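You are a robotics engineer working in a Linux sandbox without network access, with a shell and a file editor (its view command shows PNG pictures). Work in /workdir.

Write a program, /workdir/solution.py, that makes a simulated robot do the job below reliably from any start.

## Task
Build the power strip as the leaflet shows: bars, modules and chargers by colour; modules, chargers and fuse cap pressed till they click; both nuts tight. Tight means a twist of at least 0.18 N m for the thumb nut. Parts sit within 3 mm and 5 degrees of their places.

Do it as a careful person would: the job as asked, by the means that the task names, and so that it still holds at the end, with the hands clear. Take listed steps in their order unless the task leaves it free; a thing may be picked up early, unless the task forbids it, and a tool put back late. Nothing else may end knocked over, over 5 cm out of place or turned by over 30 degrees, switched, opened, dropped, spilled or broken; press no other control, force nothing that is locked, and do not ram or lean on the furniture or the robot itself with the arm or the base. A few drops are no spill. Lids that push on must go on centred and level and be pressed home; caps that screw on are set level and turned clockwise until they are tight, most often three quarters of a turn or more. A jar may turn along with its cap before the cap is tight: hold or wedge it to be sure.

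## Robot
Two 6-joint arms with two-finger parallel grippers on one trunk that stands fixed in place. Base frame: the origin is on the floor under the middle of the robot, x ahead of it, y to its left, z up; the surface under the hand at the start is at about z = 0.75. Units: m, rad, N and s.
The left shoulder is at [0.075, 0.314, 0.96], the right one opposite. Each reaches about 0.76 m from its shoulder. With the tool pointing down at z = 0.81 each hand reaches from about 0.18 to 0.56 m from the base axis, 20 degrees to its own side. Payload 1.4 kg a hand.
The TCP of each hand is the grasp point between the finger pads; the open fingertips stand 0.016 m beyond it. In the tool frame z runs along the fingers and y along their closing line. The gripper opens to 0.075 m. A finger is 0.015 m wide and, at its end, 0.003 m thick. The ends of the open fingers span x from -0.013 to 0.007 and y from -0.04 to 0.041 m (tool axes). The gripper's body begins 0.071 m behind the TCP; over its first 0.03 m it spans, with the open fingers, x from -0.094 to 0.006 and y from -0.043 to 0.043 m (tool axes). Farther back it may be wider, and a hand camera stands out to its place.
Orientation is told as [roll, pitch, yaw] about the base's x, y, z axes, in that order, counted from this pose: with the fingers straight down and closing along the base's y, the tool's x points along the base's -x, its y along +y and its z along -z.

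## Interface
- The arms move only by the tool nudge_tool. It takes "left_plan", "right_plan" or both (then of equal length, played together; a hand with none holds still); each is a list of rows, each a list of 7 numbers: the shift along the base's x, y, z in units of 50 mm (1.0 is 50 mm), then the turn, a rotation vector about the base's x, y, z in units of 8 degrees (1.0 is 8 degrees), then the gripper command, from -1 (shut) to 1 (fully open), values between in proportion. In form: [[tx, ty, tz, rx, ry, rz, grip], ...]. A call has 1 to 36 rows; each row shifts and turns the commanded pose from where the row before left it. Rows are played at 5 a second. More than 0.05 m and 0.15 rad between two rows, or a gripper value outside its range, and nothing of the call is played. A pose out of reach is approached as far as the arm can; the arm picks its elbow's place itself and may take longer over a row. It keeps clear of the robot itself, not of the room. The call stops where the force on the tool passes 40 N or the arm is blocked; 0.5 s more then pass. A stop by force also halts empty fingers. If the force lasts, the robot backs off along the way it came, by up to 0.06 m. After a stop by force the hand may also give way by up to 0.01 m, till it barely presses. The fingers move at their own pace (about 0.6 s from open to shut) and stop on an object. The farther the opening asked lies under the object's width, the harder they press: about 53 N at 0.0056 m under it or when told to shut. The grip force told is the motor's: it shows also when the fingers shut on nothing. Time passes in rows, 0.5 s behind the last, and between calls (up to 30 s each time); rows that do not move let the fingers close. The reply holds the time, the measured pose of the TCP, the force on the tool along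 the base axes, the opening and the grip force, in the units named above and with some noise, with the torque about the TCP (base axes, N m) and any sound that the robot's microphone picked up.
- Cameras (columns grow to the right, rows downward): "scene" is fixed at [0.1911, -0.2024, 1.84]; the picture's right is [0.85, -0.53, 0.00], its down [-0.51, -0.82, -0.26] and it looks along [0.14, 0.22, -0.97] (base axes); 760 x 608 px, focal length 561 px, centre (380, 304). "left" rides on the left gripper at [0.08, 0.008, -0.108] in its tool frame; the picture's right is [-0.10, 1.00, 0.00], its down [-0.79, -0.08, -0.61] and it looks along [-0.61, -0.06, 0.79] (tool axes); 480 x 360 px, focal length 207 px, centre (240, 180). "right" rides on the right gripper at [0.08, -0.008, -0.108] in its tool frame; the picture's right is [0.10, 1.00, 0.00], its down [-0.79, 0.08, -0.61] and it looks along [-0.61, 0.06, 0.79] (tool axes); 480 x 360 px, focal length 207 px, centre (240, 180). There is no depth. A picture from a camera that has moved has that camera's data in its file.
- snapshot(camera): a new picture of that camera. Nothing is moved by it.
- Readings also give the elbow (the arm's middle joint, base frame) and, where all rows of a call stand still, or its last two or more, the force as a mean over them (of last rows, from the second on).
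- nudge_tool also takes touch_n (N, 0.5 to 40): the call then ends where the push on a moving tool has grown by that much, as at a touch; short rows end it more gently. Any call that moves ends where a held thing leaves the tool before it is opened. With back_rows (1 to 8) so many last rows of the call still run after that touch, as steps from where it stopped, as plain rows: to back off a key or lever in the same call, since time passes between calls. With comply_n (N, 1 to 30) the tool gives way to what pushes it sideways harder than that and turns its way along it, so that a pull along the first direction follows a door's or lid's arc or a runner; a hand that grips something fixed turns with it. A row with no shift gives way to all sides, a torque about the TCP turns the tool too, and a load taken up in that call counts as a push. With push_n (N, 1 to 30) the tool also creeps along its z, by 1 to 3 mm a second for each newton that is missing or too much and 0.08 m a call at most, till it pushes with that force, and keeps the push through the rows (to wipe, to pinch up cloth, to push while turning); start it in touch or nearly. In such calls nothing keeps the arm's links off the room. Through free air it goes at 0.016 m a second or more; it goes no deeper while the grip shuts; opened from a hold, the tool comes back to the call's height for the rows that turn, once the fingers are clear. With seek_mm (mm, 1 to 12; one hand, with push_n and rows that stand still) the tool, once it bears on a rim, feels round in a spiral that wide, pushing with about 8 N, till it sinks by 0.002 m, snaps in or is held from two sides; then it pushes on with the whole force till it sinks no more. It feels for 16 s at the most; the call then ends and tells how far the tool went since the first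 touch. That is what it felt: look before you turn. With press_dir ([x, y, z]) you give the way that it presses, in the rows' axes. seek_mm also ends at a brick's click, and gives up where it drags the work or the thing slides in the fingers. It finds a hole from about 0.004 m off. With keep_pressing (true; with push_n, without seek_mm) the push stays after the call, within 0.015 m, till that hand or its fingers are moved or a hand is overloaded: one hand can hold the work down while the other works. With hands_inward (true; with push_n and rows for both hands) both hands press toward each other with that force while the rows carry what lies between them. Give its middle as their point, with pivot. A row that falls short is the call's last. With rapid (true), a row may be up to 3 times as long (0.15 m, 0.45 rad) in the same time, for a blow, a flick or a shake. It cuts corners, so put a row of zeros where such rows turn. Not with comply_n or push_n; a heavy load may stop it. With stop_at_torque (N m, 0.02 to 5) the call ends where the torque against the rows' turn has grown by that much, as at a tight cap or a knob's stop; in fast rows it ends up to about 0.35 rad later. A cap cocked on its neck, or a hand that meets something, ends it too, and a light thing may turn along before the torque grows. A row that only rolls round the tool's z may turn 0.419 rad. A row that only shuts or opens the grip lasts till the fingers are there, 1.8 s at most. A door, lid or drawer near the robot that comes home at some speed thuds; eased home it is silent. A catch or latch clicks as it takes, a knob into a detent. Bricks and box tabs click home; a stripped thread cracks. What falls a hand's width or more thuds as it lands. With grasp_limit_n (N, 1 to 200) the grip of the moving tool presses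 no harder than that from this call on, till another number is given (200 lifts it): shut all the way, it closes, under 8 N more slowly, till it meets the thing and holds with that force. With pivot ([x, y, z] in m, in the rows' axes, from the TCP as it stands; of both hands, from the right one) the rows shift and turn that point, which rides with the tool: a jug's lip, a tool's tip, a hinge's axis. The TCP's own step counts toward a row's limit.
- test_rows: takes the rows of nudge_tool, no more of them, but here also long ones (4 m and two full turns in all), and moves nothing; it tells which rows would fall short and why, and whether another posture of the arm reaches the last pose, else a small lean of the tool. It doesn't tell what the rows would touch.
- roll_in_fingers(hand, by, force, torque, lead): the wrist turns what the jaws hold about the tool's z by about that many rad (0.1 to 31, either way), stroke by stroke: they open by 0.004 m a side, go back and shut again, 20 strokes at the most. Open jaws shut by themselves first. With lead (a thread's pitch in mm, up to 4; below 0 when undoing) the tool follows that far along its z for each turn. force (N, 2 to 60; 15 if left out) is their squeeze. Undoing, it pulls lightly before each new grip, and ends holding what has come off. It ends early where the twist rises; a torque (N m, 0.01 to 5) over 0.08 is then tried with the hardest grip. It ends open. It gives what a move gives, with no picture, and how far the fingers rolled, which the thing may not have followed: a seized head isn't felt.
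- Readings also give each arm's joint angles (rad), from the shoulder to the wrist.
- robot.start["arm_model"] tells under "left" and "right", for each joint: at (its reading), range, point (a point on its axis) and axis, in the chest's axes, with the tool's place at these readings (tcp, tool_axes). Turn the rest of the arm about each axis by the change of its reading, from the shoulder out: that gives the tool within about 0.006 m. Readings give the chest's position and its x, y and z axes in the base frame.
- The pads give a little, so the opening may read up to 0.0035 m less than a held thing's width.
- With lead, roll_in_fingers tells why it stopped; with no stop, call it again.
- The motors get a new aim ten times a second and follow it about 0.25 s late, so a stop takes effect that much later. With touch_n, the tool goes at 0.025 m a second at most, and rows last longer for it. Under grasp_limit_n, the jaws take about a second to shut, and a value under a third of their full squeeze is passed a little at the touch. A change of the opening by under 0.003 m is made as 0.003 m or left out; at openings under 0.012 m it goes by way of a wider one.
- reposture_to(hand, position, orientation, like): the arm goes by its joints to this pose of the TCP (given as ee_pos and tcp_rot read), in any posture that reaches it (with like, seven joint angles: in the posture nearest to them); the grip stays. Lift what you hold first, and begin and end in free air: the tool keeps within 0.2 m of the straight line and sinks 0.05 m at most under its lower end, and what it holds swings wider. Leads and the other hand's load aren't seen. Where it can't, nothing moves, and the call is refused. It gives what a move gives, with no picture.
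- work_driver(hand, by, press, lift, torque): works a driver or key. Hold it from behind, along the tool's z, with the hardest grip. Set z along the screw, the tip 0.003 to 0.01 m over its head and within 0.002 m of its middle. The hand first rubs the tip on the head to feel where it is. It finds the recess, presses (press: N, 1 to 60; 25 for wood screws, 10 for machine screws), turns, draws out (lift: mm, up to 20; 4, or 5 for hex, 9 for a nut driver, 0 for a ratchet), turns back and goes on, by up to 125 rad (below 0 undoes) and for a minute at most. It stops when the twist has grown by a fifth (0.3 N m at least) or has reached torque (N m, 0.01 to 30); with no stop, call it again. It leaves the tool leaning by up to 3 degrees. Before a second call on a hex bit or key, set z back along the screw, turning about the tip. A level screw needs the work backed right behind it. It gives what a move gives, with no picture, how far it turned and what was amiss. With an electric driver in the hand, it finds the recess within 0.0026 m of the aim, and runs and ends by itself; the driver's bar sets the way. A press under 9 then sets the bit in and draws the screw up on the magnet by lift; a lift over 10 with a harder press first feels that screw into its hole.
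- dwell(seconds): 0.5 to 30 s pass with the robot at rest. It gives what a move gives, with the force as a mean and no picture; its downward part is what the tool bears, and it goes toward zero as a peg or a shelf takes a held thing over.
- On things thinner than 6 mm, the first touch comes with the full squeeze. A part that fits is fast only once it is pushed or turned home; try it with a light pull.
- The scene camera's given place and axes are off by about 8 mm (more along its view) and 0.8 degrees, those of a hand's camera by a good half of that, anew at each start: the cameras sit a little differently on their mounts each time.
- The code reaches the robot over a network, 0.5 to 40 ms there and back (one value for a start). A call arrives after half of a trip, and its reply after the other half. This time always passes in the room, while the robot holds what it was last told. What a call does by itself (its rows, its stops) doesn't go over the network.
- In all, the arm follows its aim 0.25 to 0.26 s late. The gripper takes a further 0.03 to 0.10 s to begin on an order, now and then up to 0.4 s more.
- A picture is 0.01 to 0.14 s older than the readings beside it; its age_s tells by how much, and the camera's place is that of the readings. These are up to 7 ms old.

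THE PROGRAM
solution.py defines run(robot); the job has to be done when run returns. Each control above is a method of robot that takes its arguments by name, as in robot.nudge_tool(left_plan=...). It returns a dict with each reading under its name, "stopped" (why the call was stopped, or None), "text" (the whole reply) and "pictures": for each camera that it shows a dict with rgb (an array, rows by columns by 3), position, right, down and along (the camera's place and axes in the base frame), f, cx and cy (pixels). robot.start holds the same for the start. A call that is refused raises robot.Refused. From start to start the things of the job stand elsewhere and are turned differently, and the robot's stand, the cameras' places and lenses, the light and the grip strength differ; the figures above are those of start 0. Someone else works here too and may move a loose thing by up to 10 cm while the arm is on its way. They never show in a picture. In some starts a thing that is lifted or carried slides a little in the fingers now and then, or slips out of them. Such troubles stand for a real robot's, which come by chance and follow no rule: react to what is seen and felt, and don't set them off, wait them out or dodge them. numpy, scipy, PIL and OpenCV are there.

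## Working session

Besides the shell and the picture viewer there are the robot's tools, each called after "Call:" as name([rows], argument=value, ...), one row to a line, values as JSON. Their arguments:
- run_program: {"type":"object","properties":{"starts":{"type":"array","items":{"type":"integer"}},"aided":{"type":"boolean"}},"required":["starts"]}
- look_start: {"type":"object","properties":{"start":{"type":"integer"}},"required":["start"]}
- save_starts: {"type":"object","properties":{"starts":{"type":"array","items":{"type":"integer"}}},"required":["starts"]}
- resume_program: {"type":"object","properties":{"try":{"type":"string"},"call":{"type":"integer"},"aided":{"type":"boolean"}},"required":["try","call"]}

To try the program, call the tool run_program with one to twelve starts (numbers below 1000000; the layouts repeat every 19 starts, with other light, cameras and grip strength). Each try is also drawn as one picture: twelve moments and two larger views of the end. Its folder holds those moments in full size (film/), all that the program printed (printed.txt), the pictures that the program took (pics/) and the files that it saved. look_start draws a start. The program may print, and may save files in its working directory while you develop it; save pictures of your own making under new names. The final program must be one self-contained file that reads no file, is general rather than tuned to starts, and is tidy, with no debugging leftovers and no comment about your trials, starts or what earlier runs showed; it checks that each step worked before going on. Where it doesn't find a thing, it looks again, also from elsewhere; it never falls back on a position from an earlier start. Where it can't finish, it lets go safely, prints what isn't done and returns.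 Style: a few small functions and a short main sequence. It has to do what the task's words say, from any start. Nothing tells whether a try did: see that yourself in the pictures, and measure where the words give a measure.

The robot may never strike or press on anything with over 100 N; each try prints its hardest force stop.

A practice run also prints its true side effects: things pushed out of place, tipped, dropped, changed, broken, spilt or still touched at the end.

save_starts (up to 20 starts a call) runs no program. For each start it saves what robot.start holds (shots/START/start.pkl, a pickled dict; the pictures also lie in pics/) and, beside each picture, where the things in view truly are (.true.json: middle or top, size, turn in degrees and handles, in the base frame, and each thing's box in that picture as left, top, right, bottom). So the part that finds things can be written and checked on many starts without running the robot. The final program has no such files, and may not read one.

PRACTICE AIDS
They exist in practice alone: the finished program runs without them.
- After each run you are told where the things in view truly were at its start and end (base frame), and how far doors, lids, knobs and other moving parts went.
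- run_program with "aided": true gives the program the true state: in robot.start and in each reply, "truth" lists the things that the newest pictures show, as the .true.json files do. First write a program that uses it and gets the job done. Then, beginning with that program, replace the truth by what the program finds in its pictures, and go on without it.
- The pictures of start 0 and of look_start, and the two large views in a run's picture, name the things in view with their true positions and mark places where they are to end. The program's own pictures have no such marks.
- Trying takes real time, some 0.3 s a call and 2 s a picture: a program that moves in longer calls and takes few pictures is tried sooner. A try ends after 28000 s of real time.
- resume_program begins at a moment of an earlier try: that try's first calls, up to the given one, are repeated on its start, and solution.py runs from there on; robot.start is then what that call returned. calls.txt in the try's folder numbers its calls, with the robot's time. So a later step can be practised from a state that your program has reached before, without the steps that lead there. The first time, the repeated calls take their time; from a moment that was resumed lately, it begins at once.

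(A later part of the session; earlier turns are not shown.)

Call:
run_program(starts=[250,251,252,253,254,255,256,257,258,278])

```text
start 250: the program ran to its end; ended at 1719 s after 1170 calls; force stops 0; side effects: none; picture: runs/066_start250/film.png
truly, at the start (base frame, m): strip chassis middle [0.438, 0.021, 0.784], turned -87.0 degrees; brown bus bar middle [0.546, 0.212, 0.761], turned -87.0 degrees; green bus bar middle [0.61, 0.211, 0.751], turned -87.0 degrees; blue bus bar middle [0.513, 0.21, 0.761], turned -87.0 degrees; module deck middle [0.567, -0.182, 0.766], turned -87.0 degrees; face plate middle [0.303, 0.011, 0.764], turned -85.0 degrees; end block middle [0.323, -0.413, 0.76], turned -152.0 degrees; end block middle [0.485, -0.289, 0.76], turned -168.0 degrees; cartridge fuse middle [0.448, 0.357, 0.769], turned -87.0 degrees; fuse module middle [0.372, 0.393, 0.766], turned -97.0 degrees; lamp module middle [0.371, 0.267, 0.765], turned -87.0 degrees; white socket module middle [0.275, 0.397, 0.764], turned 56.0 degrees; red socket module middle [0.443, 0.289, 0.764], turned -91.0 degrees; blue socket module middle [0.3, 0.26, 0.764], turned -51.0 degrees; usb module middle [0.449, 0.505, 0.764], turned 151.0 degrees; thumb nut middle [0.349, -0.251, 0.758], turned 94.0 degrees
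truly, at the end (base frame, m): strip chassis middle [0.439, 0.021, 0.784], turned -87.0 degrees; module deck middle [0.439, 0.021, 0.782], turned -87.0 degrees; face plate middle [0.439, 0.021, 0.805], turned -87.0 degrees; end block middle [0.447, -0.15, 0.793], turned -87.0 degrees; end block middle [0.429, 0.192, 0.793], turned 93.0 degrees; fuse module middle [0.432, 0.146, 0.799], turned -87.0 degrees; lamp module middle [0.435, 0.096, 0.799], turned -87.0 degrees; white socket module middle [0.437, 0.046, 0.797], turned -87.0 degrees; red socket module middle [0.44, -0.004, 0.797], turned -87.0 degrees; blue socket module middle [0.443, -0.054, 0.797], turned -87.0 degrees; usb module middle [0.445, -0.104, 0.797], turned 93.0 degrees; thumb nut middle [0.43, 0.193, 0.815], turned 113.0 degrees; thumb nut middle [0.448, -0.151, 0.815], turned -150.0 degrees; fuse cap middle [0.432, 0.146, 0.823], turned 51.0 degrees; white test charger middle [0.437, 0.046, 0.825], turned -87.0 degrees; red test charger middle [0.44, -0.004, 0.825], turned -86.0 degrees
The power strip is built.

start 251: the program ran to its end; ended at 1848 s after 1242 calls; force stops 0; side effects: none; picture: runs/066_start251/film.png
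truly, at the start (base frame, m): strip chassis middle [0.384, 0.123, 0.784], turned -88.0 degrees; brown bus bar middle [0.496, 0.312, 0.761], turned -87.0 degrees; green bus bar middle [0.529, 0.314, 0.761], turned -87.0 degrees; blue bus bar middle [0.463, 0.31, 0.761], turned -87.0 degrees; module deck middle [0.56, -0.044, 0.766], turned -86.0 degrees; face plate middle [0.276, 0.113, 0.764], turned -84.0 degrees; end block middle [0.258, -0.125, 0.76], turned 9.0 degrees; end block middle [0.323, -0.195, 0.76], turned -4.0 degrees; cartridge fuse middle [0.398, 0.457, 0.769], turned -87.0 degrees; fuse module middle [0.318, 0.441, 0.766], turned -169.0 degrees; lamp module middle [0.325, 0.373, 0.765], turned -92.0 degrees; white socket module middle [0.219, 0.55, 0.764], turned 151.0 degrees; red socket module middle [0.399, 0.367, 0.764], turned -81.0 degrees; blue socket module middle [0.246, 0.394, 0.764], turned -170.0 degrees; usb module middle [0.471, 0.631, 0.764], turned -97.0 degrees; thumb nut middle [0.436, -0.174, 0.758], turned -150.0 degrees
truly, at the end (base frame, m): strip chassis middle [0.384, 0.123, 0.784], turned -88.0 degrees; module deck middle [0.385, 0.122, 0.782], turned -88.0 degrees; face plate middle [0.384, 0.122, 0.805], turned -88.0 degrees; end block middle [0.378, 0.294, 0.793], turned -88.0 degrees; end block middle [0.39, -0.049, 0.793], turned 92.0 degrees; fuse module middle [0.38, 0.247, 0.799], turned 92.0 degrees; lamp module middle [0.382, 0.197, 0.799], turned 92.0 degrees; white socket module middle [0.384, 0.147, 0.797], turned 92.0 degrees; red socket module middle [0.386, 0.097, 0.797], turned 92.0 degrees; blue socket module middle [0.388, 0.047, 0.797], turned -88.0 degrees; usb module middle [0.39, -0.003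, 0.797], turned 92.0 degrees; thumb nut middle [0.377, 0.295, 0.815], turned 0.0 degrees; thumb nut middle [0.391, -0.049, 0.815], turned -22.0 degrees; fuse cap middle [0.38, 0.247, 0.823], turned 26.0 degrees; white test charger middle [0.384, 0.147, 0.825], turned -87.0 degrees; red test charger middle [0.386, 0.098, 0.826], turned 93.0 degrees
Trouble: end block: the arm was stopped
The power strip is built.

start 252: the program ran to its end; ended at 1802 s after 1275 calls; force stops 0; side effects: none; picture: runs/066_start252/film.png
truly, at the start (base frame, m): strip chassis middle [0.538, -0.079, 0.784], turned -87.0 degrees; brown bus bar middle [0.646, 0.112, 0.761], turned -87.0 degrees; green bus bar middle [0.679, 0.114, 0.761], turned -87.0 degrees; blue bus bar middle [0.613, 0.11, 0.761], turned -87.0 degrees; module deck middle [0.673, -0.248, 0.766], turned -88.0 degrees; face plate middle [0.423, -0.085, 0.764], turned -87.0 degrees; end block middle [0.402, -0.357, 0.76], turned -92.0 degrees; end block middle [0.398, -0.433, 0.76], turned 42.0 degrees; fuse module middle [0.496, 0.29, 0.766], turned -111.0 degrees; lamp module middle [0.473, 0.183, 0.765], turned -71.0 degrees; white socket module middle [0.397, 0.284, 0.764], turned 43.0 degrees; red socket module middle [0.547, 0.161, 0.764], turned 5.0 degrees; blue socket module middle [0.397, 0.194, 0.764], turned -111.0 degrees; usb module middle [0.4, 0.362, 0.764], turned -99.0 degrees; thumb nut middle [0.663, -0.521, 0.758], turned 106.0 degrees; thumb nut middle [0.438, -0.555, 0.758], turned 76.0 degrees
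truly, at the end (base frame, m): strip chassis middle [0.537, -0.079, 0.784], turned -87.0 degrees; brown bus bar middle [0.518, -0.08, 0.767], turned -87.0 degrees; module deck middle [0.538, -0.079, 0.782], turned -87.0 degrees; face plate middle [0.537, -0.078, 0.805], turned 93.0 degrees; end block middle [0.528, 0.094, 0.793], turned -88.0 degrees; end block middle [0.545, -0.25, 0.793], turned -86.0 degrees; fuse module middle [0.531, 0.046, 0.799], turned -87.0 degrees; lamp module middle [0.534, -0.004, 0.799], turned -87.0 degrees; white socket module middle [0.536, -0.054, 0.797], turned 93.0 degrees; red socket module middle [0.539, -0.104, 0.797], turned 93.0 degrees; blue socket module middle [0.541, -0.154, 0.797], turned -87.0 degrees; usb module middle [0.544, -0.204, 0.797], turned -87.0 degrees; thumb nut middle [0.528, 0.093, 0.815], turned 118.0 degrees; thumb nut middle [0.546, -0.25, 0.815], turned 98.0 degrees; fuse cap middle [0.531, 0.046, 0.823], turned 152.0 degrees; white test charger middle [0.536, -0.054, 0.825], turned -87.0 degrees
Trouble: deck: the chassis is not where it was
The power strip is built.

start 253: the program ran to its end; ended at 1702 s after 1175 calls; force stops 0; side effects: none; picture: runs/066_start253/film.png
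truly, at the start (base frame, m): strip chassis middle [0.438, 0.021, 0.784], turned -87.0 degrees; brown bus bar middle [0.546, 0.212, 0.761], turned -87.0 degrees; green bus bar middle [0.606, 0.211, 0.759], turned -89.0 degrees; blue bus bar middle [0.513, 0.21, 0.761], turned -87.0 degrees; module deck middle [0.557, -0.144, 0.766], turned -83.0 degrees; face plate middle [0.323, 0.015, 0.764], turned -87.0 degrees; end block middle [0.451, -0.485, 0.76], turned -149.0 degrees; end block middle [0.305, -0.223, 0.76], turned -1.0 degrees; cartridge fuse middle [0.448, 0.357, 0.769], turned -87.0 degrees; fuse module middle [0.356, 0.341, 0.766], turned -71.0 degrees; lamp module middle [0.388, 0.265, 0.765], turned -84.0 degrees; white socket module middle [0.336, 0.429, 0.764], turned -20.0 degrees; red socket module middle [0.452, 0.285, 0.764], turned -81.0 degrees; blue socket module middle [0.289, 0.273, 0.764], turned -93.0 degrees; usb module middle [0.308, 0.506, 0.764], turned 92.0 degrees; thumb nut middle [0.529, -0.38, 0.758], turned 32.0 degrees
truly, at the end (base frame, m): strip chassis middle [0.438, 0.022, 0.784], turned -87.0 degrees; module deck middle [0.438, 0.022, 0.782], turned -87.0 degrees; face plate middle [0.437, 0.022, 0.805], turned -87.0 degrees; end block middle [0.447, -0.15, 0.793], turned -88.0 degrees; end block middle [0.428, 0.193, 0.793], turned 93.0 degrees; fuse module middle [0.431, 0.147, 0.799], turned -87.0 degrees; lamp module middle [0.434, 0.097, 0.799], turned -87.0 degrees; white socket module middle [0.436, 0.047, 0.797], turned -87.0 degrees; red socket module middle [0.439, -0.003, 0.797], turned 93.0 degrees; blue socket module middle [0.442, -0.052, 0.797], turned -87.0 degrees; usb module middle [0.445, -0.102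, 0.797], turned -87.0 degrees; thumb nut middle [0.447, -0.15, 0.815], turned 29.0 degrees; thumb nut middle [0.429, 0.193, 0.815], turned 69.0 degrees; fuse cap middle [0.431, 0.147, 0.823], turned -6.0 degrees; white test charger middle [0.436, 0.047, 0.825], turned -87.0 degrees; red test charger middle [0.439, -0.003, 0.825], turned -86.0 degrees
Trouble: red module: it is not where it was
The power strip is built.

start 254: the program ran to its end; ended at 1806 s after 1234 calls; force stops 0; side effects: none; picture: runs/066_start254/film.png
truly, at the start (base frame, m): strip chassis middle [0.329, 0.059, 0.784], turned 95.0 degrees; brown bus bar middle [0.446, 0.262, 0.761], turned -87.0 degrees; green bus bar middle [0.508, 0.271, 0.751], turned -84.0 degrees; blue bus bar middle [0.413, 0.26, 0.761], turned -87.0 degrees; module deck middle [0.468, -0.128, 0.766], turned -90.0 degrees; face plate middle [0.205, 0.063, 0.764], turned -84.0 degrees; end block middle [0.411, -0.397, 0.76], turned 22.0 degrees; end block middle [0.33, -0.439, 0.76], turned -177.0 degrees; cartridge fuse middle [0.348, 0.407, 0.769], turned -87.0 degrees; fuse module middle [0.279, 0.428, 0.766], turned -88.0 degrees; lamp module middle [0.287, 0.339, 0.765], turned -89.0 degrees; white socket module middle [0.184, 0.451, 0.764], turned -32.0 degrees; red socket module middle [0.35, 0.302, 0.764], turned 4.0 degrees; blue socket module middle [0.189, 0.339, 0.764], turned -72.0 degrees; usb module middle [0.416, 0.461, 0.764], turned -100.0 degrees; thumb nut middle [0.381, -0.219, 0.758], turned -110.0 degrees
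truly, at the end (base frame, m): strip chassis middle [0.329, 0.059, 0.784], turned 95.0 degrees; module deck middle [0.329, 0.059, 0.782], turned 95.0 degrees; face plate middle [0.329, 0.059, 0.805], turned -85.0 degrees; end block middle [0.314, 0.23, 0.793], turned 95.0 degrees; end block middle [0.343, -0.113, 0.793], turned -85.0 degrees; fuse module middle [0.339, -0.066, 0.799], turned 95.0 degrees; lamp module middle [0.335, -0.016, 0.799], turned 94.0 degrees; white socket module middle [0.331, 0.034, 0.797], turned -86.0 degrees; red socket module middle [0.327, 0.084, 0.797], turned -85.0 degrees; blue socket module middle [0.323, 0.133, 0.797], turned -85.0 degrees; usb module middle [0.318, 0.183, 0.797], turned -85.0 degrees; thumb nut middle [0.315, 0.23, 0.815], turned -33.0 degrees; thumb nut middle [0.343, -0.112, 0.815], turned 12.0 degrees; fuse cap middle [0.339, -0.066, 0.823], turned -103.0 degrees; white test charger middle [0.331, 0.033, 0.825], turned -86.0 degrees; red test charger middle [0.326, 0.084, 0.826], turned 94.0 degrees
The power strip is built.

start 255: the program ran to its end; ended at 1709 s after 1164 calls; force stops 0; side effects: none; picture: runs/066_start255/film.png
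truly, at the start (base frame, m): strip chassis middle [0.427, -0.088, 0.784], turned -88.0 degrees; brown bus bar middle [0.546, 0.112, 0.761], turned -87.0 degrees; green bus bar middle [0.579, 0.114, 0.761], turned -87.0 degrees; blue bus bar middle [0.513, 0.11, 0.761], turned -87.0 degrees; module deck middle [0.567, -0.282, 0.766], turned -87.0 degrees; face plate middle [0.33, -0.116, 0.764], turned -87.0 degrees; end block middle [0.341, -0.373, 0.76], turned -89.0 degrees; end block middle [0.342, -0.489, 0.76], turned 102.0 degrees; fuse module middle [0.464, 0.335, 0.766], turned -10.0 degrees; lamp module middle [0.371, 0.169, 0.765], turned -89.0 degrees; white socket module middle [0.312, 0.247, 0.764], turned -11.0 degrees; red socket module middle [0.436, 0.19, 0.764], turned -90.0 degrees; blue socket module middle [0.308, 0.12, 0.764], turned -93.0 degrees; usb module middle [0.263, 0.359, 0.764], turned -96.0 degrees; thumb nut middle [0.659, -0.349, 0.758], turned -83.0 degrees; thumb nut middle [0.499, -0.553, 0.758], turned -93.0 degrees
truly, at the end (base frame, m): strip chassis middle [0.427, -0.088, 0.784], turned -88.0 degrees; brown bus bar middle [0.408, -0.09, 0.767], turned -88.0 degrees; module deck middle [0.427, -0.088, 0.782], turned -88.0 degrees; face plate middle [0.427, -0.088, 0.805], turned -89.0 degrees; end block middle [0.423, 0.085, 0.793], turned 92.0 degrees; end block middle [0.431, -0.259, 0.793], turned -89.0 degrees; fuse module middle [0.424, 0.037, 0.799], turned -88.0 degrees; lamp module middle [0.425, -0.013, 0.799], turned -88.0 degrees; white socket module middle [0.426, -0.063, 0.797], turned -88.0 degrees; red socket module middle [0.428, -0.113, 0.797], turned -88.0 degrees; blue socket module middle [0.429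, -0.163, 0.797], turned -89.0 degrees; usb module middle [0.43, -0.213, 0.797], turned 91.0 degrees; thumb nut middle [0.422, 0.084, 0.815], turned -39.0 degrees; thumb nut middle [0.432, -0.26, 0.815], turned -76.0 degrees; fuse cap middle [0.424, 0.037, 0.823], turned -7.0 degrees; white test charger middle [0.426, -0.063, 0.825], turned -89.0 degrees
The power strip is built.

start 256: the program ran to its end; ended at 1751 s after 1226 calls; force stops 0; side effects: none; picture: runs/066_start256/film.png
truly, at the start (base frame, m): strip chassis middle [0.476, 0.035, 0.784], turned -87.0 degrees; brown bus bar middle [0.596, 0.212, 0.761], turned -87.0 degrees; green bus bar middle [0.636, 0.21, 0.761], turned -87.0 degrees; blue bus bar middle [0.563, 0.21, 0.761], turned -87.0 degrees; module deck middle [0.624, -0.187, 0.766], turned -91.0 degrees; face plate middle [0.373, 0.015, 0.764], turned -87.0 degrees; end block middle [0.377, -0.221, 0.76], turned -59.0 degrees; end block middle [0.372, -0.405, 0.76], turned -64.0 degrees; cartridge fuse middle [0.498, 0.357, 0.769], turned -87.0 degrees; fuse module middle [0.387, 0.356, 0.766], turned -93.0 degrees; lamp module middle [0.425, 0.292, 0.765], turned -88.0 degrees; white socket module middle [0.442, 0.433, 0.764], turned 121.0 degrees; red socket module middle [0.505, 0.311, 0.765], turned 74.0 degrees; blue socket module middle [0.355, 0.273, 0.764], turned -95.0 degrees; usb module middle [0.573, 0.496, 0.764], turned 81.0 degrees; thumb nut middle [0.542, -0.282, 0.758], turned 87.0 degrees
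truly, at the end (base frame, m): strip chassis middle [0.475, 0.035, 0.784], turned -87.0 degrees; module deck middle [0.475, 0.035, 0.782], turned -87.0 degrees; face plate middle [0.475, 0.035, 0.805], turned -87.0 degrees; end block middle [0.466, 0.207, 0.793], turned -86.0 degrees; end block middle [0.484, -0.137, 0.793], turned 93.0 degrees; fuse module middle [0.469, 0.16, 0.799], turned -87.0 degrees; lamp module middle [0.471, 0.11, 0.799], turned -87.0 degrees; white socket module middle [0.474, 0.06, 0.797], turned 93.0 degrees; red socket module middle [0.476, 0.01, 0.797], turned -87.0 degrees; blue socket module middle [0.479, -0.04, 0.797], turned 93.0 degrees; usb module middle [0.481, -0.09, 0.797], turned -88.0 degrees; thumb nut middle [0.467, 0.207, 0.815], turned 132.0 degrees; thumb nut middle [0.483, -0.137, 0.815], turned 158.0 degrees; fuse cap middle [0.469, 0.16, 0.823], turned 32.0 degrees; white test charger middle [0.474, 0.06, 0.825], turned -86.0 degrees; red test charger middle [0.476, 0.01, 0.825], turned -87.0 degrees
The power strip is built.

start 257: the program ran to its end; ended at 1939 s after 1435 calls; force stops 1, the hardest at 48 N; side effects: none; picture: runs/066_start257/film.png
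truly, at the start (base frame, m): strip chassis middle [0.488, 0.121, 0.784], turned -87.0 degrees; brown bus bar middle [0.596, 0.312, 0.761], turned -87.0 degrees; green bus bar middle [0.678, 0.267, 0.759], turned -99.0 degrees; blue bus bar middle [0.563, 0.31, 0.761], turned -87.0 degrees; module deck middle [0.622, -0.085, 0.766], turned -90.0 degrees; face plate middle [0.372, 0.109, 0.764], turned -86.0 degrees; end block middle [0.389, -0.133, 0.76], turned -92.0 degrees; end block middle [0.39, -0.351, 0.76], turned -104.0 degrees; cartridge fuse middle [0.498, 0.457, 0.769], turned -87.0 degrees; fuse module middle [0.435, 0.49, 0.766], turned -44.0 degrees; lamp module middle [0.412, 0.399, 0.765], turned -67.0 degrees; white socket module middle [0.337, 0.458, 0.764], turned -25.0 degrees; red socket module middle [0.51, 0.398, 0.764], turned 1.0 degrees; blue socket module middle [0.341, 0.384, 0.764], turned -90.0 degrees; usb module middle [0.331, 0.593, 0.764], turned -124.0 degrees; thumb nut middle [0.463, -0.107, 0.758], turned -19.0 degrees
truly, at the end (base frame, m): strip chassis middle [0.488, 0.122, 0.784], turned -87.0 degrees; module deck middle [0.489, 0.121, 0.782], turned -87.0 degrees; face plate middle [0.489, 0.121, 0.805], turned -87.0 degrees; end block middle [0.481, 0.293, 0.793], turned -87.0 degrees; end block middle [0.497, -0.05, 0.793], turned -87.0 degrees; fuse module middle [0.483, 0.246, 0.799], turned -87.0 degrees; lamp module middle [0.485, 0.196, 0.799], turned -87.0 degrees; white socket module middle [0.488, 0.146, 0.797], turned -87.0 degrees; red socket module middle [0.49, 0.096, 0.797], turned -88.0 degrees; blue socket module middle [0.493, 0.046, 0.797], turned 92.0 degrees; usb module middle [0.495, -0.004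, 0.797], turned 93.0 degrees; thumb nut middle [0.48, 0.293, 0.815], turned 84.0 degrees; thumb nut middle [0.497, -0.05, 0.815], turned -65.0 degrees; fuse cap middle [0.483, 0.246, 0.823], turned -144.0 degrees; white test charger middle [0.488, 0.145, 0.826], turned -87.0 degrees; red test charger middle [0.49, 0.097, 0.826], turned 94.0 degrees
Trouble: green bar: the arm was stopped
Trouble: green bar: it does not sit in its place
The power strip is built.

start 258: the program ran to its end; ended at 1924 s after 1502 calls; force stops 0; side effects: none; picture: runs/066_start258/film.png
truly, at the start (base frame, m): strip chassis middle [0.488, -0.029, 0.784], turned -87.0 degrees; brown bus bar middle [0.68, 0.112, 0.759], turned -88.0 degrees; green bus bar middle [0.629, 0.165, 0.761], turned -80.0 degrees; blue bus bar middle [0.563, 0.16, 0.761], turned -87.0 degrees; module deck middle [0.616, -0.274, 0.766], turned -84.0 degrees; face plate middle [0.347, -0.028, 0.764], turned -84.0 degrees; end block middle [0.368, -0.294, 0.76], turned -134.0 degrees; end block middle [0.424, -0.548, 0.76], turned -125.0 degrees; fuse module middle [0.436, 0.329, 0.766], turned -80.0 degrees; lamp module middle [0.403, 0.233, 0.765], turned -87.0 degrees; white socket module middle [0.337, 0.323, 0.764], turned -88.0 degrees; red socket module middle [0.487, 0.21, 0.764], turned -87.0 degrees; blue socket module middle [0.34, 0.212, 0.764], turned -82.0 degrees; usb module middle [0.503, 0.438, 0.764], turned -11.0 degrees; thumb nut middle [0.526, -0.317, 0.758], turned -160.0 degrees; thumb nut middle [0.718, -0.28, 0.758], turned -144.0 degrees
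truly, at the end (base frame, m): strip chassis middle [0.488, -0.029, 0.784], turned -87.0 degrees; brown bus bar middle [0.469, -0.031, 0.767], turned -87.0 degrees; module deck middle [0.487, -0.029, 0.782], turned -87.0 degrees; face plate middle [0.487, -0.029, 0.805], turned -87.0 degrees; end block middle [0.478, 0.142, 0.793], turned -87.0 degrees; end block middle [0.496, -0.201, 0.793], turned -87.0 degrees; fuse module middle [0.481, 0.095, 0.799], turned -87.0 degrees; lamp module middle [0.483, 0.045, 0.799], turned -87.0 degrees; white socket module middle [0.486, -0.004, 0.797], turned -87.0 degrees; red socket module middle [0.488, -0.054, 0.797], turned -87.0 degrees; blue socket module middle [0.491, -0.104, 0.797], turned -87.0 degrees; usb module middle [0.493, -0.154, 0.797], turned -87.0 degrees; thumb nut middle [0.497, -0.2, 0.815], turned -171.0 degrees; thumb nut middle [0.479, 0.143, 0.815], turned -125.0 degrees; fuse cap middle [0.481, 0.095, 0.823], turned -179.0 degrees; white test charger middle [0.486, -0.005, 0.825], turned -87.0 degrees
Trouble: red charger: it does not go in
The power strip is built.

start 278: the program ran to its end; ended at 1730 s after 1271 calls; force stops 0; side effects: none; picture: runs/066_start278/film.png
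truly, at the start (base frame, m): strip chassis middle [0.382, -0.025, 0.784], turned -86.0 degrees; brown bus bar middle [0.496, 0.162, 0.761], turned -87.0 degrees; green bus bar middle [0.55, 0.168, 0.759], turned -88.0 degrees; blue bus bar middle [0.463, 0.16, 0.761], turned -87.0 degrees; module deck middle [0.531, -0.27, 0.766], turned -79.0 degrees; face plate middle [0.256, -0.039, 0.764], turned -82.0 degrees; end block middle [0.295, -0.273, 0.76], turned 69.0 degrees; end block middle [0.411, -0.512, 0.76], turned 125.0 degrees; cartridge fuse middle [0.398, 0.307, 0.769], turned -87.0 degrees; fuse module middle [0.345, 0.313, 0.766], turned -94.0 degrees; lamp module middle [0.323, 0.231, 0.765], turned -92.0 degrees; white socket module middle [0.23, 0.32, 0.764], turned -83.0 degrees; red socket module middle [0.403, 0.227, 0.764], turned -88.0 degrees; blue socket module middle [0.25, 0.221, 0.764], turned 6.0 degrees; usb module middle [0.285, 0.41, 0.764], turned 9.0 degrees; thumb nut middle [0.299, -0.335, 0.758], turned -26.0 degrees
truly, at the end (base frame, m): strip chassis middle [0.382, -0.025, 0.784], turned -86.0 degrees; brown bus bar middle [0.363, -0.027, 0.767], turned -86.0 degrees; module deck middle [0.382, -0.025, 0.782], turned -86.0 degrees; face plate middle [0.382, -0.026, 0.805], turned -86.0 degrees; end block middle [0.371, 0.146, 0.793], turned 94.0 degrees; end block middle [0.392, -0.196, 0.793], turned -87.0 degrees; fuse module middle [0.374, 0.099, 0.799], turned -86.0 degrees; lamp module middle [0.377, 0.049, 0.799], turned -86.0 degrees; white socket module middle [0.38, -0.001, 0.797], turned -86.0 degrees; red socket module middle [0.383, -0.05, 0.797], turned -86.0 degrees; blue socket module middle [0.387,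 -0.1, 0.797], turned 93.0 degrees; usb module middle [0.39, -0.15, 0.797], turned -87.0 degrees; thumb nut middle [0.371, 0.147, 0.815], turned -15.0 degrees; thumb nut middle [0.393, -0.197, 0.815], turned 10.0 degrees; fuse cap middle [0.374, 0.099, 0.823], turned -28.0 degrees; white test charger middle [0.38, 0.0, 0.825], turned -86.0 degrees
The power strip is built.
```

```bash
cd /workdir; ls runs/066_start257 runs/066_start257/film; ls runs/066_start257/pics | tail -5; cat t70.py; python3 -c "
from PIL import Image
print(Image.open('runs/066_start257/film.png').size)"
```

```text
runs/066_start257:
calls.txt
film
film.png
pics
printed.txt
solution.py

runs/066_start257/film:
00_0s.png
01_56s.png
02_134s.png
03_214s.png
04_304s.png
05_471s.png
06_653s.png
07_954s.png
08_1118s.png
09_1384s.png
10_1625s.png
11_1939s.png
958_left.png
961_right.json
961_right.png
964_right.json
964_right.png
# last close-ups of each run
import sys,glob,pickle,cv2,numpy as np,re
from lib import montage,save
ims=[]
for d in sorted(glob.glob('runs/%s*'%sys.argv[1])):
    S=[]
    with open(d+'/shots.pkl','rb') as f:
        while True:
            try: s=pickle.load(f)
            except EOFError: break
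            S.append((s['call'],s['arm'],s['pic']['rgb']))
    s=[s for s in S if s[1]=='left'][-1]
    im=cv2.imdecode(s[2],1)[0:220,:].copy(); cv2.putText(im,d.split('start')[1],(4,214),0,.6,(255,255,0),2); ims.append(im)
save('a.png',montage(ims,3))
(1280, 1000)
```

View /workdir/runs/066_start257/film.png

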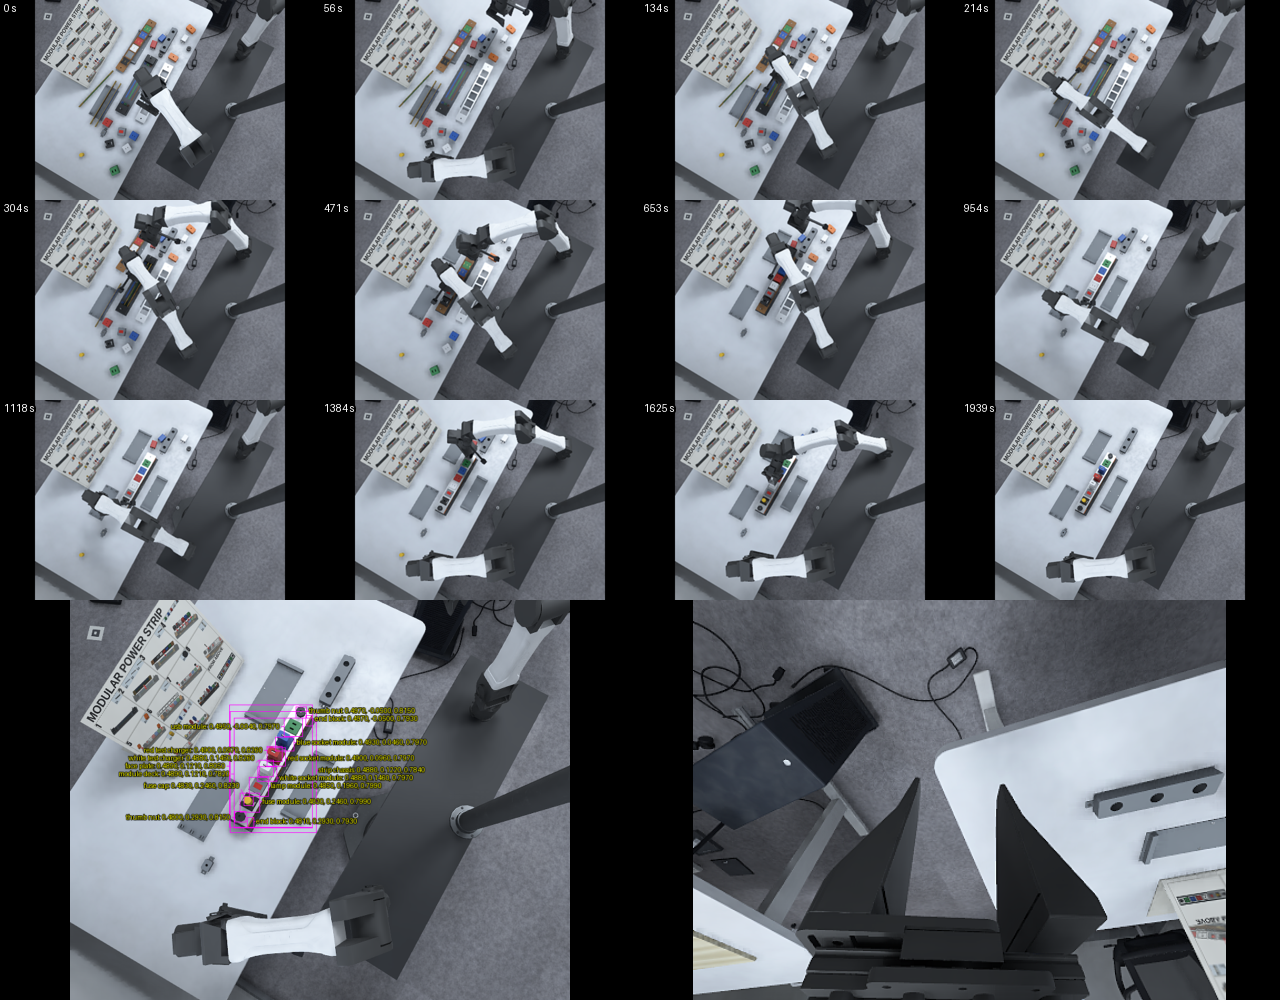

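```bash
cd /workdir && cat > t90.py <<'EOF'
# last close-ups of each run of a final build
import sys,glob,cv2,numpy as np,re,os
ims=[]
for d in sorted(glob.glob('runs/%s*'%sys.argv[1])):
    fs=sorted(glob.glob(d+'/pics/*_left.png'),key=lambda f:int(os.path.basename(f).split('_')[0]))
    im=cv2.imread(fs[-1])[0:240].copy(); cv2.putText(im,d.split('start')[1]+' '+os.path.basename(fs[-1]),(4,234),0,.6,(0,255,255),2); ims.append(im)
while len(ims)%3: ims.append(ims[0]*0)
cv2.imwrite('v/a.png',np.vstack([np.hstack(ims[i:i+3]) for i in range(0,len(ims),3)]))
EOF
python3 t90.py 066; ls runs/066_start257/pics/*.png | wc -l; ls runs/066_start257/pics/*.png | xargs -n1 basename | sort -n | tr '\n' ' ' | cut -c1-3000; grep -n -v -E "nudge_tool$|snapshot$" runs/066_start257/calls.txt | head
```

```text
610
000_left.png 000_right.png 000_scene.png 005_left.png 007_left.png 010_left.png 012_left.png 015_left.png 017_left.png 020_left.png 022_left.png 025_left.png 027_left.png 030_left.png 033_right.png 036_right.png 038_right.png 040_right.png 043_right.png 045_right.png 048_right.png 050_right.png 053_right.png 055_right.png 058_right.png 062_left.png 064_left.png 070_left.png 074_right.png 075_left.png 076_left.png 077_right.png 079_left.png 080_right.png 083_left.png 084_right.png 086_left.png 087_right.png 089_left.png 090_right.png 092_left.png 093_right.png 095_left.png 096_right.png 099_left.png 100_right.png 102_left.png 103_right.png 107_left.png 108_right.png 112_left.png 113_right.png 117_left.png 119_left.png 125_left.png 132_left.png 134_left.png 137_left.png 139_left.png 142_left.png 146_left.png 160_left.png 165_right.png 166_left.png 167_left.png 168_right.png 170_left.png 171_right.png 173_left.png 174_right.png 176_left.png 177_right.png 180_left.png 181_right.png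 183_left.png 184_right.png 186_left.png 187_right.png 189_left.png 190_right.png 192_left.png 193_right.png 195_left.png 196_right.png 198_left.png 199_right.png 203_left.png 204_right.png 208_left.png 209_right.png 212_left.png 215_left.png 222_left.png 225_right.png 226_left.png 227_left.png 228_right.png 230_left.png 231_right.png 234_left.png 235_right.png 237_left.png 238_right.png 240_left.png 241_right.png 243_left.png 244_right.png 246_left.png 247_right.png 249_left.png 250_right.png 252_left.png 253_right.png 257_left.png 258_right.png 262_left.png 263_right.png 266_left.png 270_left.png 276_left.png 279_right.png 280_left.png 281_left.png 282_right.png 284_left.png 285_right.png 287_left.png 288_right.png 290_left.png 291_right.png 294_left.png 295_right.png 297_left.png 298_right.png 300_left.png 301_right.png 303_left.png 304_right.png 306_left.png 307_right.png 311_left.png 312_right.png 315_left.png 316_right.png 320_right.png 324_right.png 331_right.png 335_left.png 336_right.png 337_left.png 338_right.png 339_left.png 340_right.png 341_right.png 342_left.png 344_right.png 345_left.png 347_right.png 348_left.png 350_right.png 351_left.png 353_right.png 354_left.png 356_right.png 357_left.png 361_right.png 362_left.png 366_right.png 367_left.png 370_left.png 371_left.png 373_left.png 374_left.png 378_left.png 382_right.png 383_left.png 384_left.png 385_right.png 387_left.png 388_right.png 390_left.png 391_right.png 393_left.png 394_right.png 402_left.png 403_right.png 407_left.png 408_left.png 410_left.png 411_left.png 417_left.png 420_right.png 421_left.png 422_left.png 423_right.png 425_left.png 426_right.png 429_left.png 430_right.png 432_left.png 433_right.png 441_left.png 442_right.png 445_left.png 446_left.png 448_left.png 449_left.png 454_left.png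 457_right.png 458_left.png 459_left.png 460_right.png 462_left.png 463_right.png 465_left.png 466_right.png 468_left.png 469_right.png 478_left.png 479_right.png 482_left.png 483_left.png 485_left.png 486_le
```

View /workdir/v/a.png

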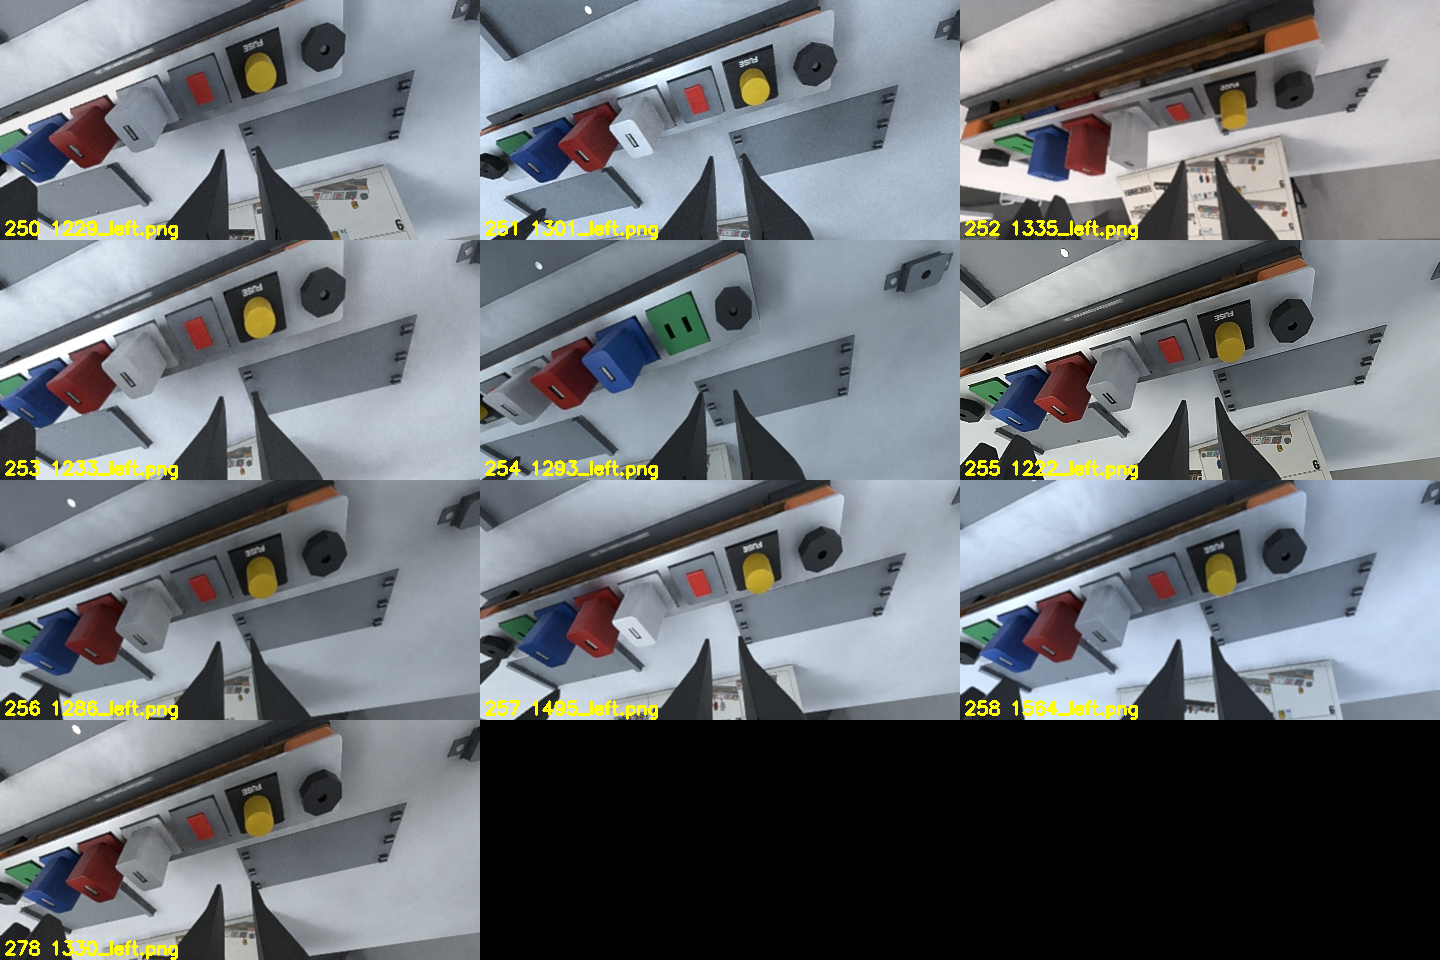

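```bash
cd /workdir && cat > t91.py <<'EOF'
# the picture of the three bars before the deck is fetched
import sys,glob,cv2,numpy as np,re,os
ims=[]
for d in sorted(glob.glob('runs/%s*'%sys.argv[1])):
    fs=sorted(glob.glob(d+'/pics/*.png'),key=lambda f:int(os.path.basename(f).split('_')[0]))
    fs=[f for f in fs if int(os.path.basename(f).split('_')[0])>150]
    for i,f in enumerate(fs):
        im=cv2.imread(f).astype(float)[60:200,140:340]
        b,g,r=im[...,0],im[...,1],im[...,2]
        red=((r>2*g)&(r>60)).mean(); tan=((r>1.15*g)&(r<1.7*g)&(g>1.15*b)&(r>50)).mean()
        if red>0.03 and tan>0.04: break
    f=fs[i-2]
    im=cv2.imread(f)[0:240].copy(); im=(255*(im/255.)**0.6).astype(np.uint8); cv2.putText(im,d.split('start')[1]+' '+os.path.basename(f),(4,234),0,.6,(0,255,255),2); ims.append(im)
while len(ims)%3: ims.append(ims[0]*0)
cv2.imwrite('v/a.png',np.vstack([np.hstack(ims[i:i+3]) for i in range(0,len(ims),3)]))
EOF
python3 t91.py 066
```

```text
(no output)
```

View /workdir/v/a.png

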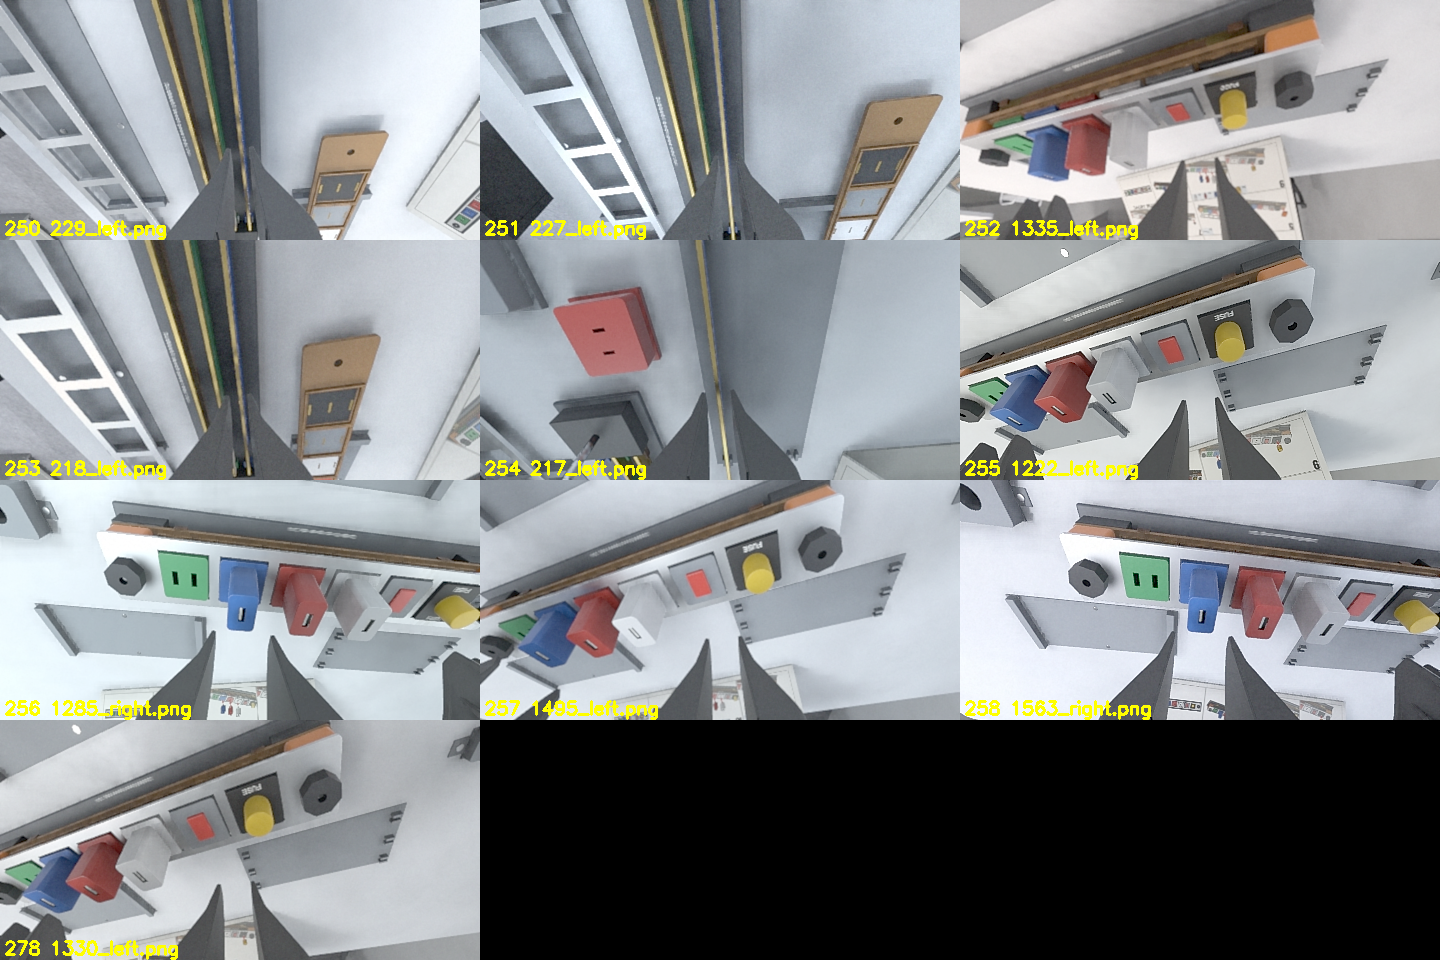

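```bash
cd /workdir && cat > t91.py <<'EOF'
# the pictures of the three bars before the deck is fetched
import sys,glob,cv2,numpy as np,re,os
ims=[]
for d in sorted(glob.glob('runs/%s*'%sys.argv[1])):
    fs=sorted(glob.glob(d+'/pics/*.png'),key=lambda f:int(os.path.basename(f).split('_')[0]))
    fs=[f for f in fs if int(os.path.basename(f).split('_')[0])>180]
    for i,f in enumerate(fs):
        im=cv2.imread(f).astype(float); im=im/np.percentile(im.reshape(-1,3),85,axis=0)*200; im=im[0:170,150:330]
        b,g,r=im[...,0],im[...,1],im[...,2]
        red=((r>2*g)&(r>50)).mean(); tan=((r>1.2*g)&(r<1.7*g)&(g>1.2*b)&(r>50)).mean()
        if tan>0.07 and len({x.split('_')[-1] for x in fs[i:i+3]})==1: break
    for f in sorted(fs[i-2:i],key=lambda f:f.split('_')[-1]):
        im=cv2.imread(f)[0:240].copy(); im=(255*(im/255.)**0.6).astype(np.uint8); cv2.putText(im,d.split('start')[1]+' '+os.path.basename(f),(4,234),0,.6,(0,255,255),2); ims.append(im)
while len(ims)%4: ims.append(ims[0]*0)
cv2.imwrite('v/a.png',np.vstack([np.hstack(ims[i:i+4]) for i in range(0,len(ims),4)]))
EOF
python3 t91.py 066
```

```text
(no output)
```

View /workdir/v/a.png

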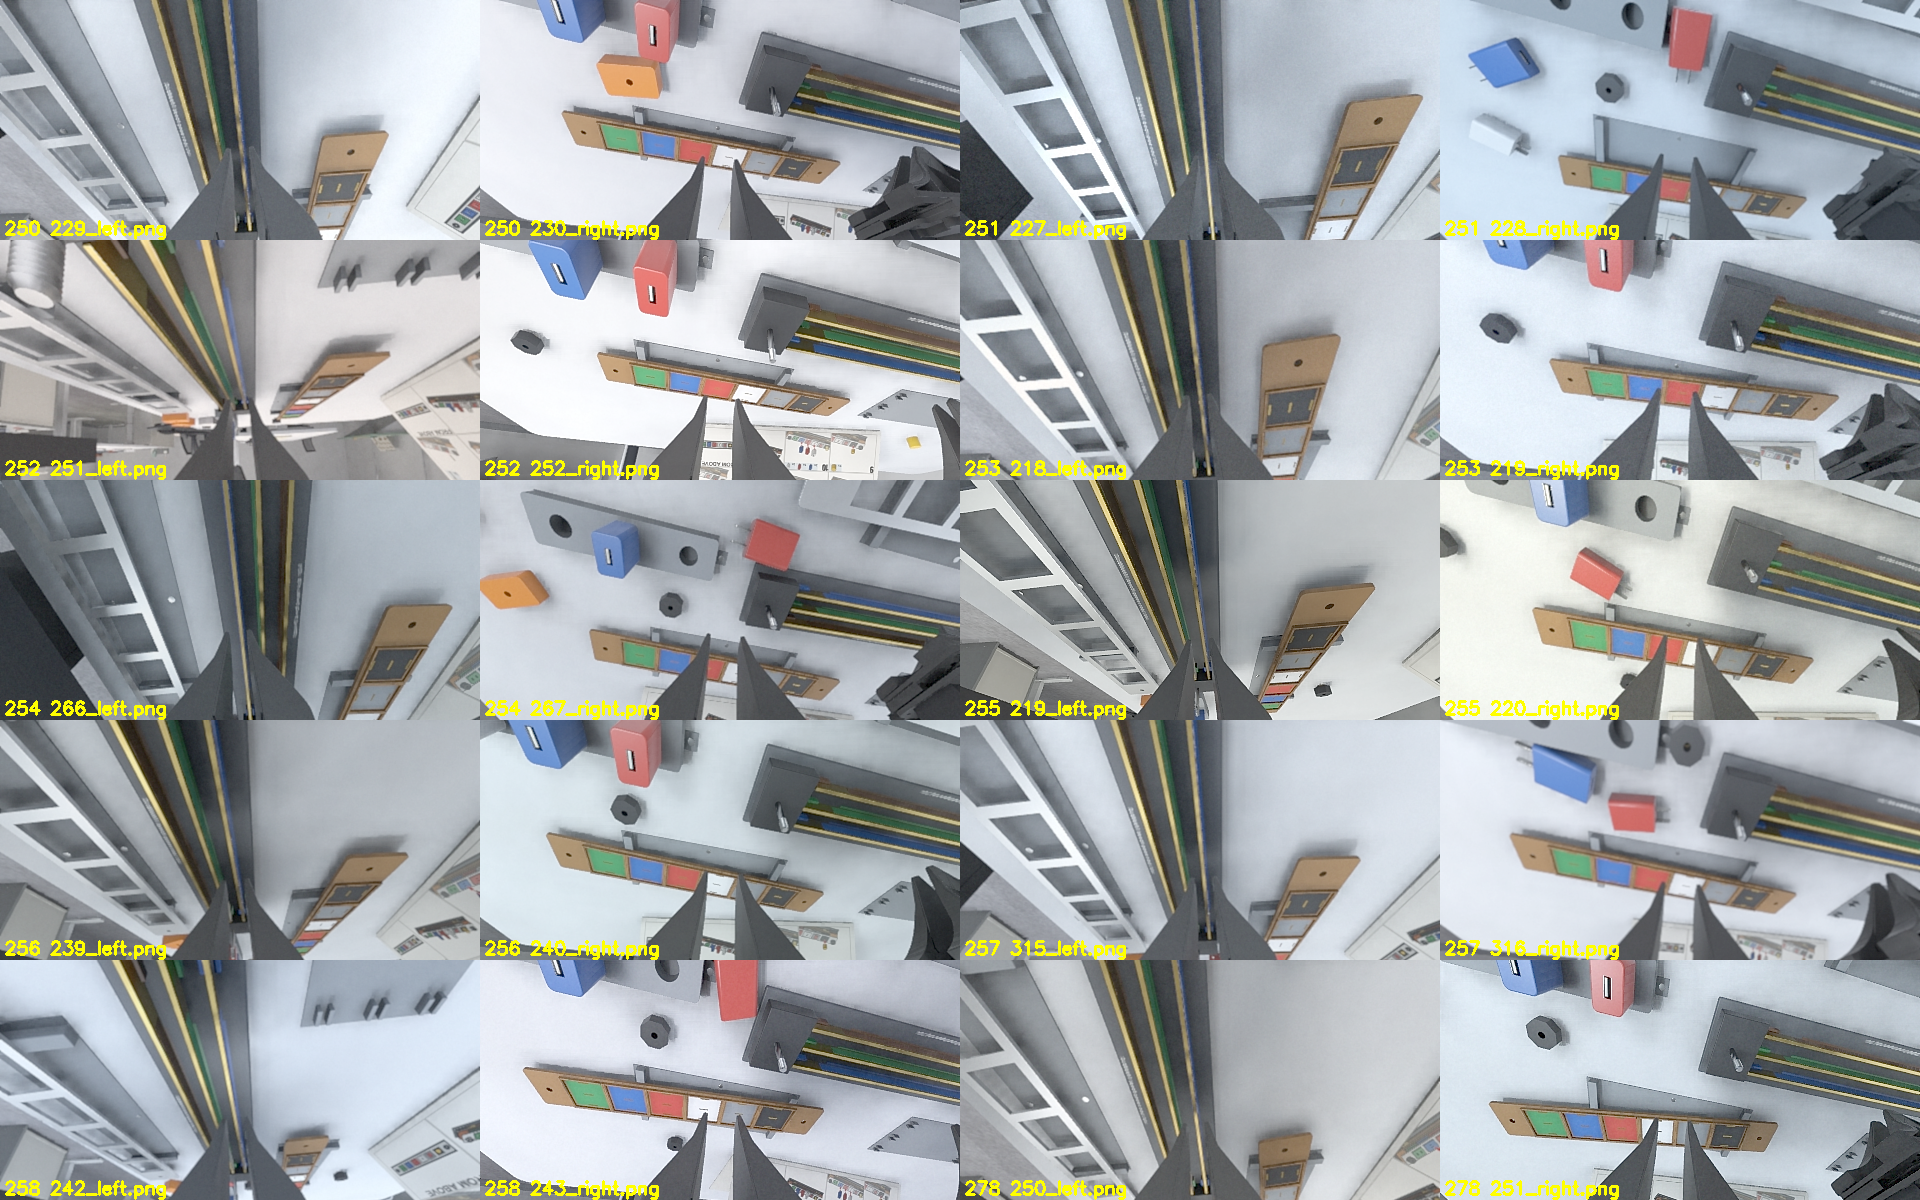

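```bash
cd /workdir && cat > pv.py <<'EOF'
import sys,glob,cv2,numpy as np,os
d='runs/'+sys.argv[1]; ims=[]
for n in sys.argv[2:]:
    for f in sorted(glob.glob(d+'/pics/%03d_*.png'%int(n))):
        im=cv2.imread(f); im=(255*(im/255.)**0.75).astype(np.uint8); cv2.putText(im,os.path.basename(f),(4,354),0,.6,(0,255,255),2); ims.append(im)
while len(ims)%3: ims.append(ims[0]*0)
cv2.imwrite('v/a.png',np.vstack([np.hstack(ims[i:i+3]) for i in range(0,len(ims),3)]))
EOF
python3 pv.py 066_start257 117 119 125 132 134 137 139 142 146 160 165 166; sed -n 105,160p runs/066_start257/calls.txt | tr '\n' ';'; cat runs/066_start257/pics/125_left.json
```

```text
105 173.7 s nudge_tool;106 174.7 s nudge_tool;107 174.7 s snapshot;108 177.0 s nudge_tool;109 177.9 s nudge_tool;110 179.0 s nudge_tool;111 180.7 s nudge_tool;112 183.9 s nudge_tool;113 183.9 s snapshot;114 186.1 s nudge_tool;115 186.1 s snapshot;116 189.3 s nudge_tool;117 189.3 s snapshot;118 193.1 s nudge_tool;119 193.1 s snapshot;120 202.9 s nudge_tool;121 202.9 s snapshot;122 204.2 s nudge_tool;123 205.1 s nudge_tool;124 206.0 s nudge_tool;125 206.0 s snapshot;126 207.4 s nudge_tool;127 208.6 s nudge_tool;128 210.2 s nudge_tool;129 211.1 s nudge_tool;130 212.2 s nudge_tool;131 213.8 s nudge_tool;132 215.7 s nudge_tool;133 217.8 s nudge_tool;134 220.3 s nudge_tool;135 221.2 s nudge_tool;136 223.3 s nudge_tool;137 224.3 s nudge_tool;138 224.3 s snapshot;139 232.2 s nudge_tool;140 233.1 s nudge_tool;141 237.9 s nudge_tool;142 237.9 s snapshot;143 238.2 s snapshot;144 238.4 s snapshot;145 238.6 s snapshot;146 240.1 s nudge_tool;147 240.1 s snapshot;148 240.3 s snapshot;149 241.6 s nudge_tool;150 241.6 s snapshot;151 241.8 s snapshot;152 243.1 s nudge_tool;153 243.1 s snapshot;154 243.3 s snapshot;155 244.6 s nudge_tool;156 244.6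 s snapshot;157 244.8 s snapshot;158 246.1 s nudge_tool;159 246.1 s snapshot;160 246.3 s snapshot;{"position": [0.6471, 0.3547, 0.8897], "right": [0.9065, -0.2129, 0.3646], "down": [-0.3954, -0.7309, 0.5562], "along": [0.1482, -0.6484, -0.7468], "f": 206.7, "cx": 240.0, "cy": 180.0, "age_s": 0.02}
```

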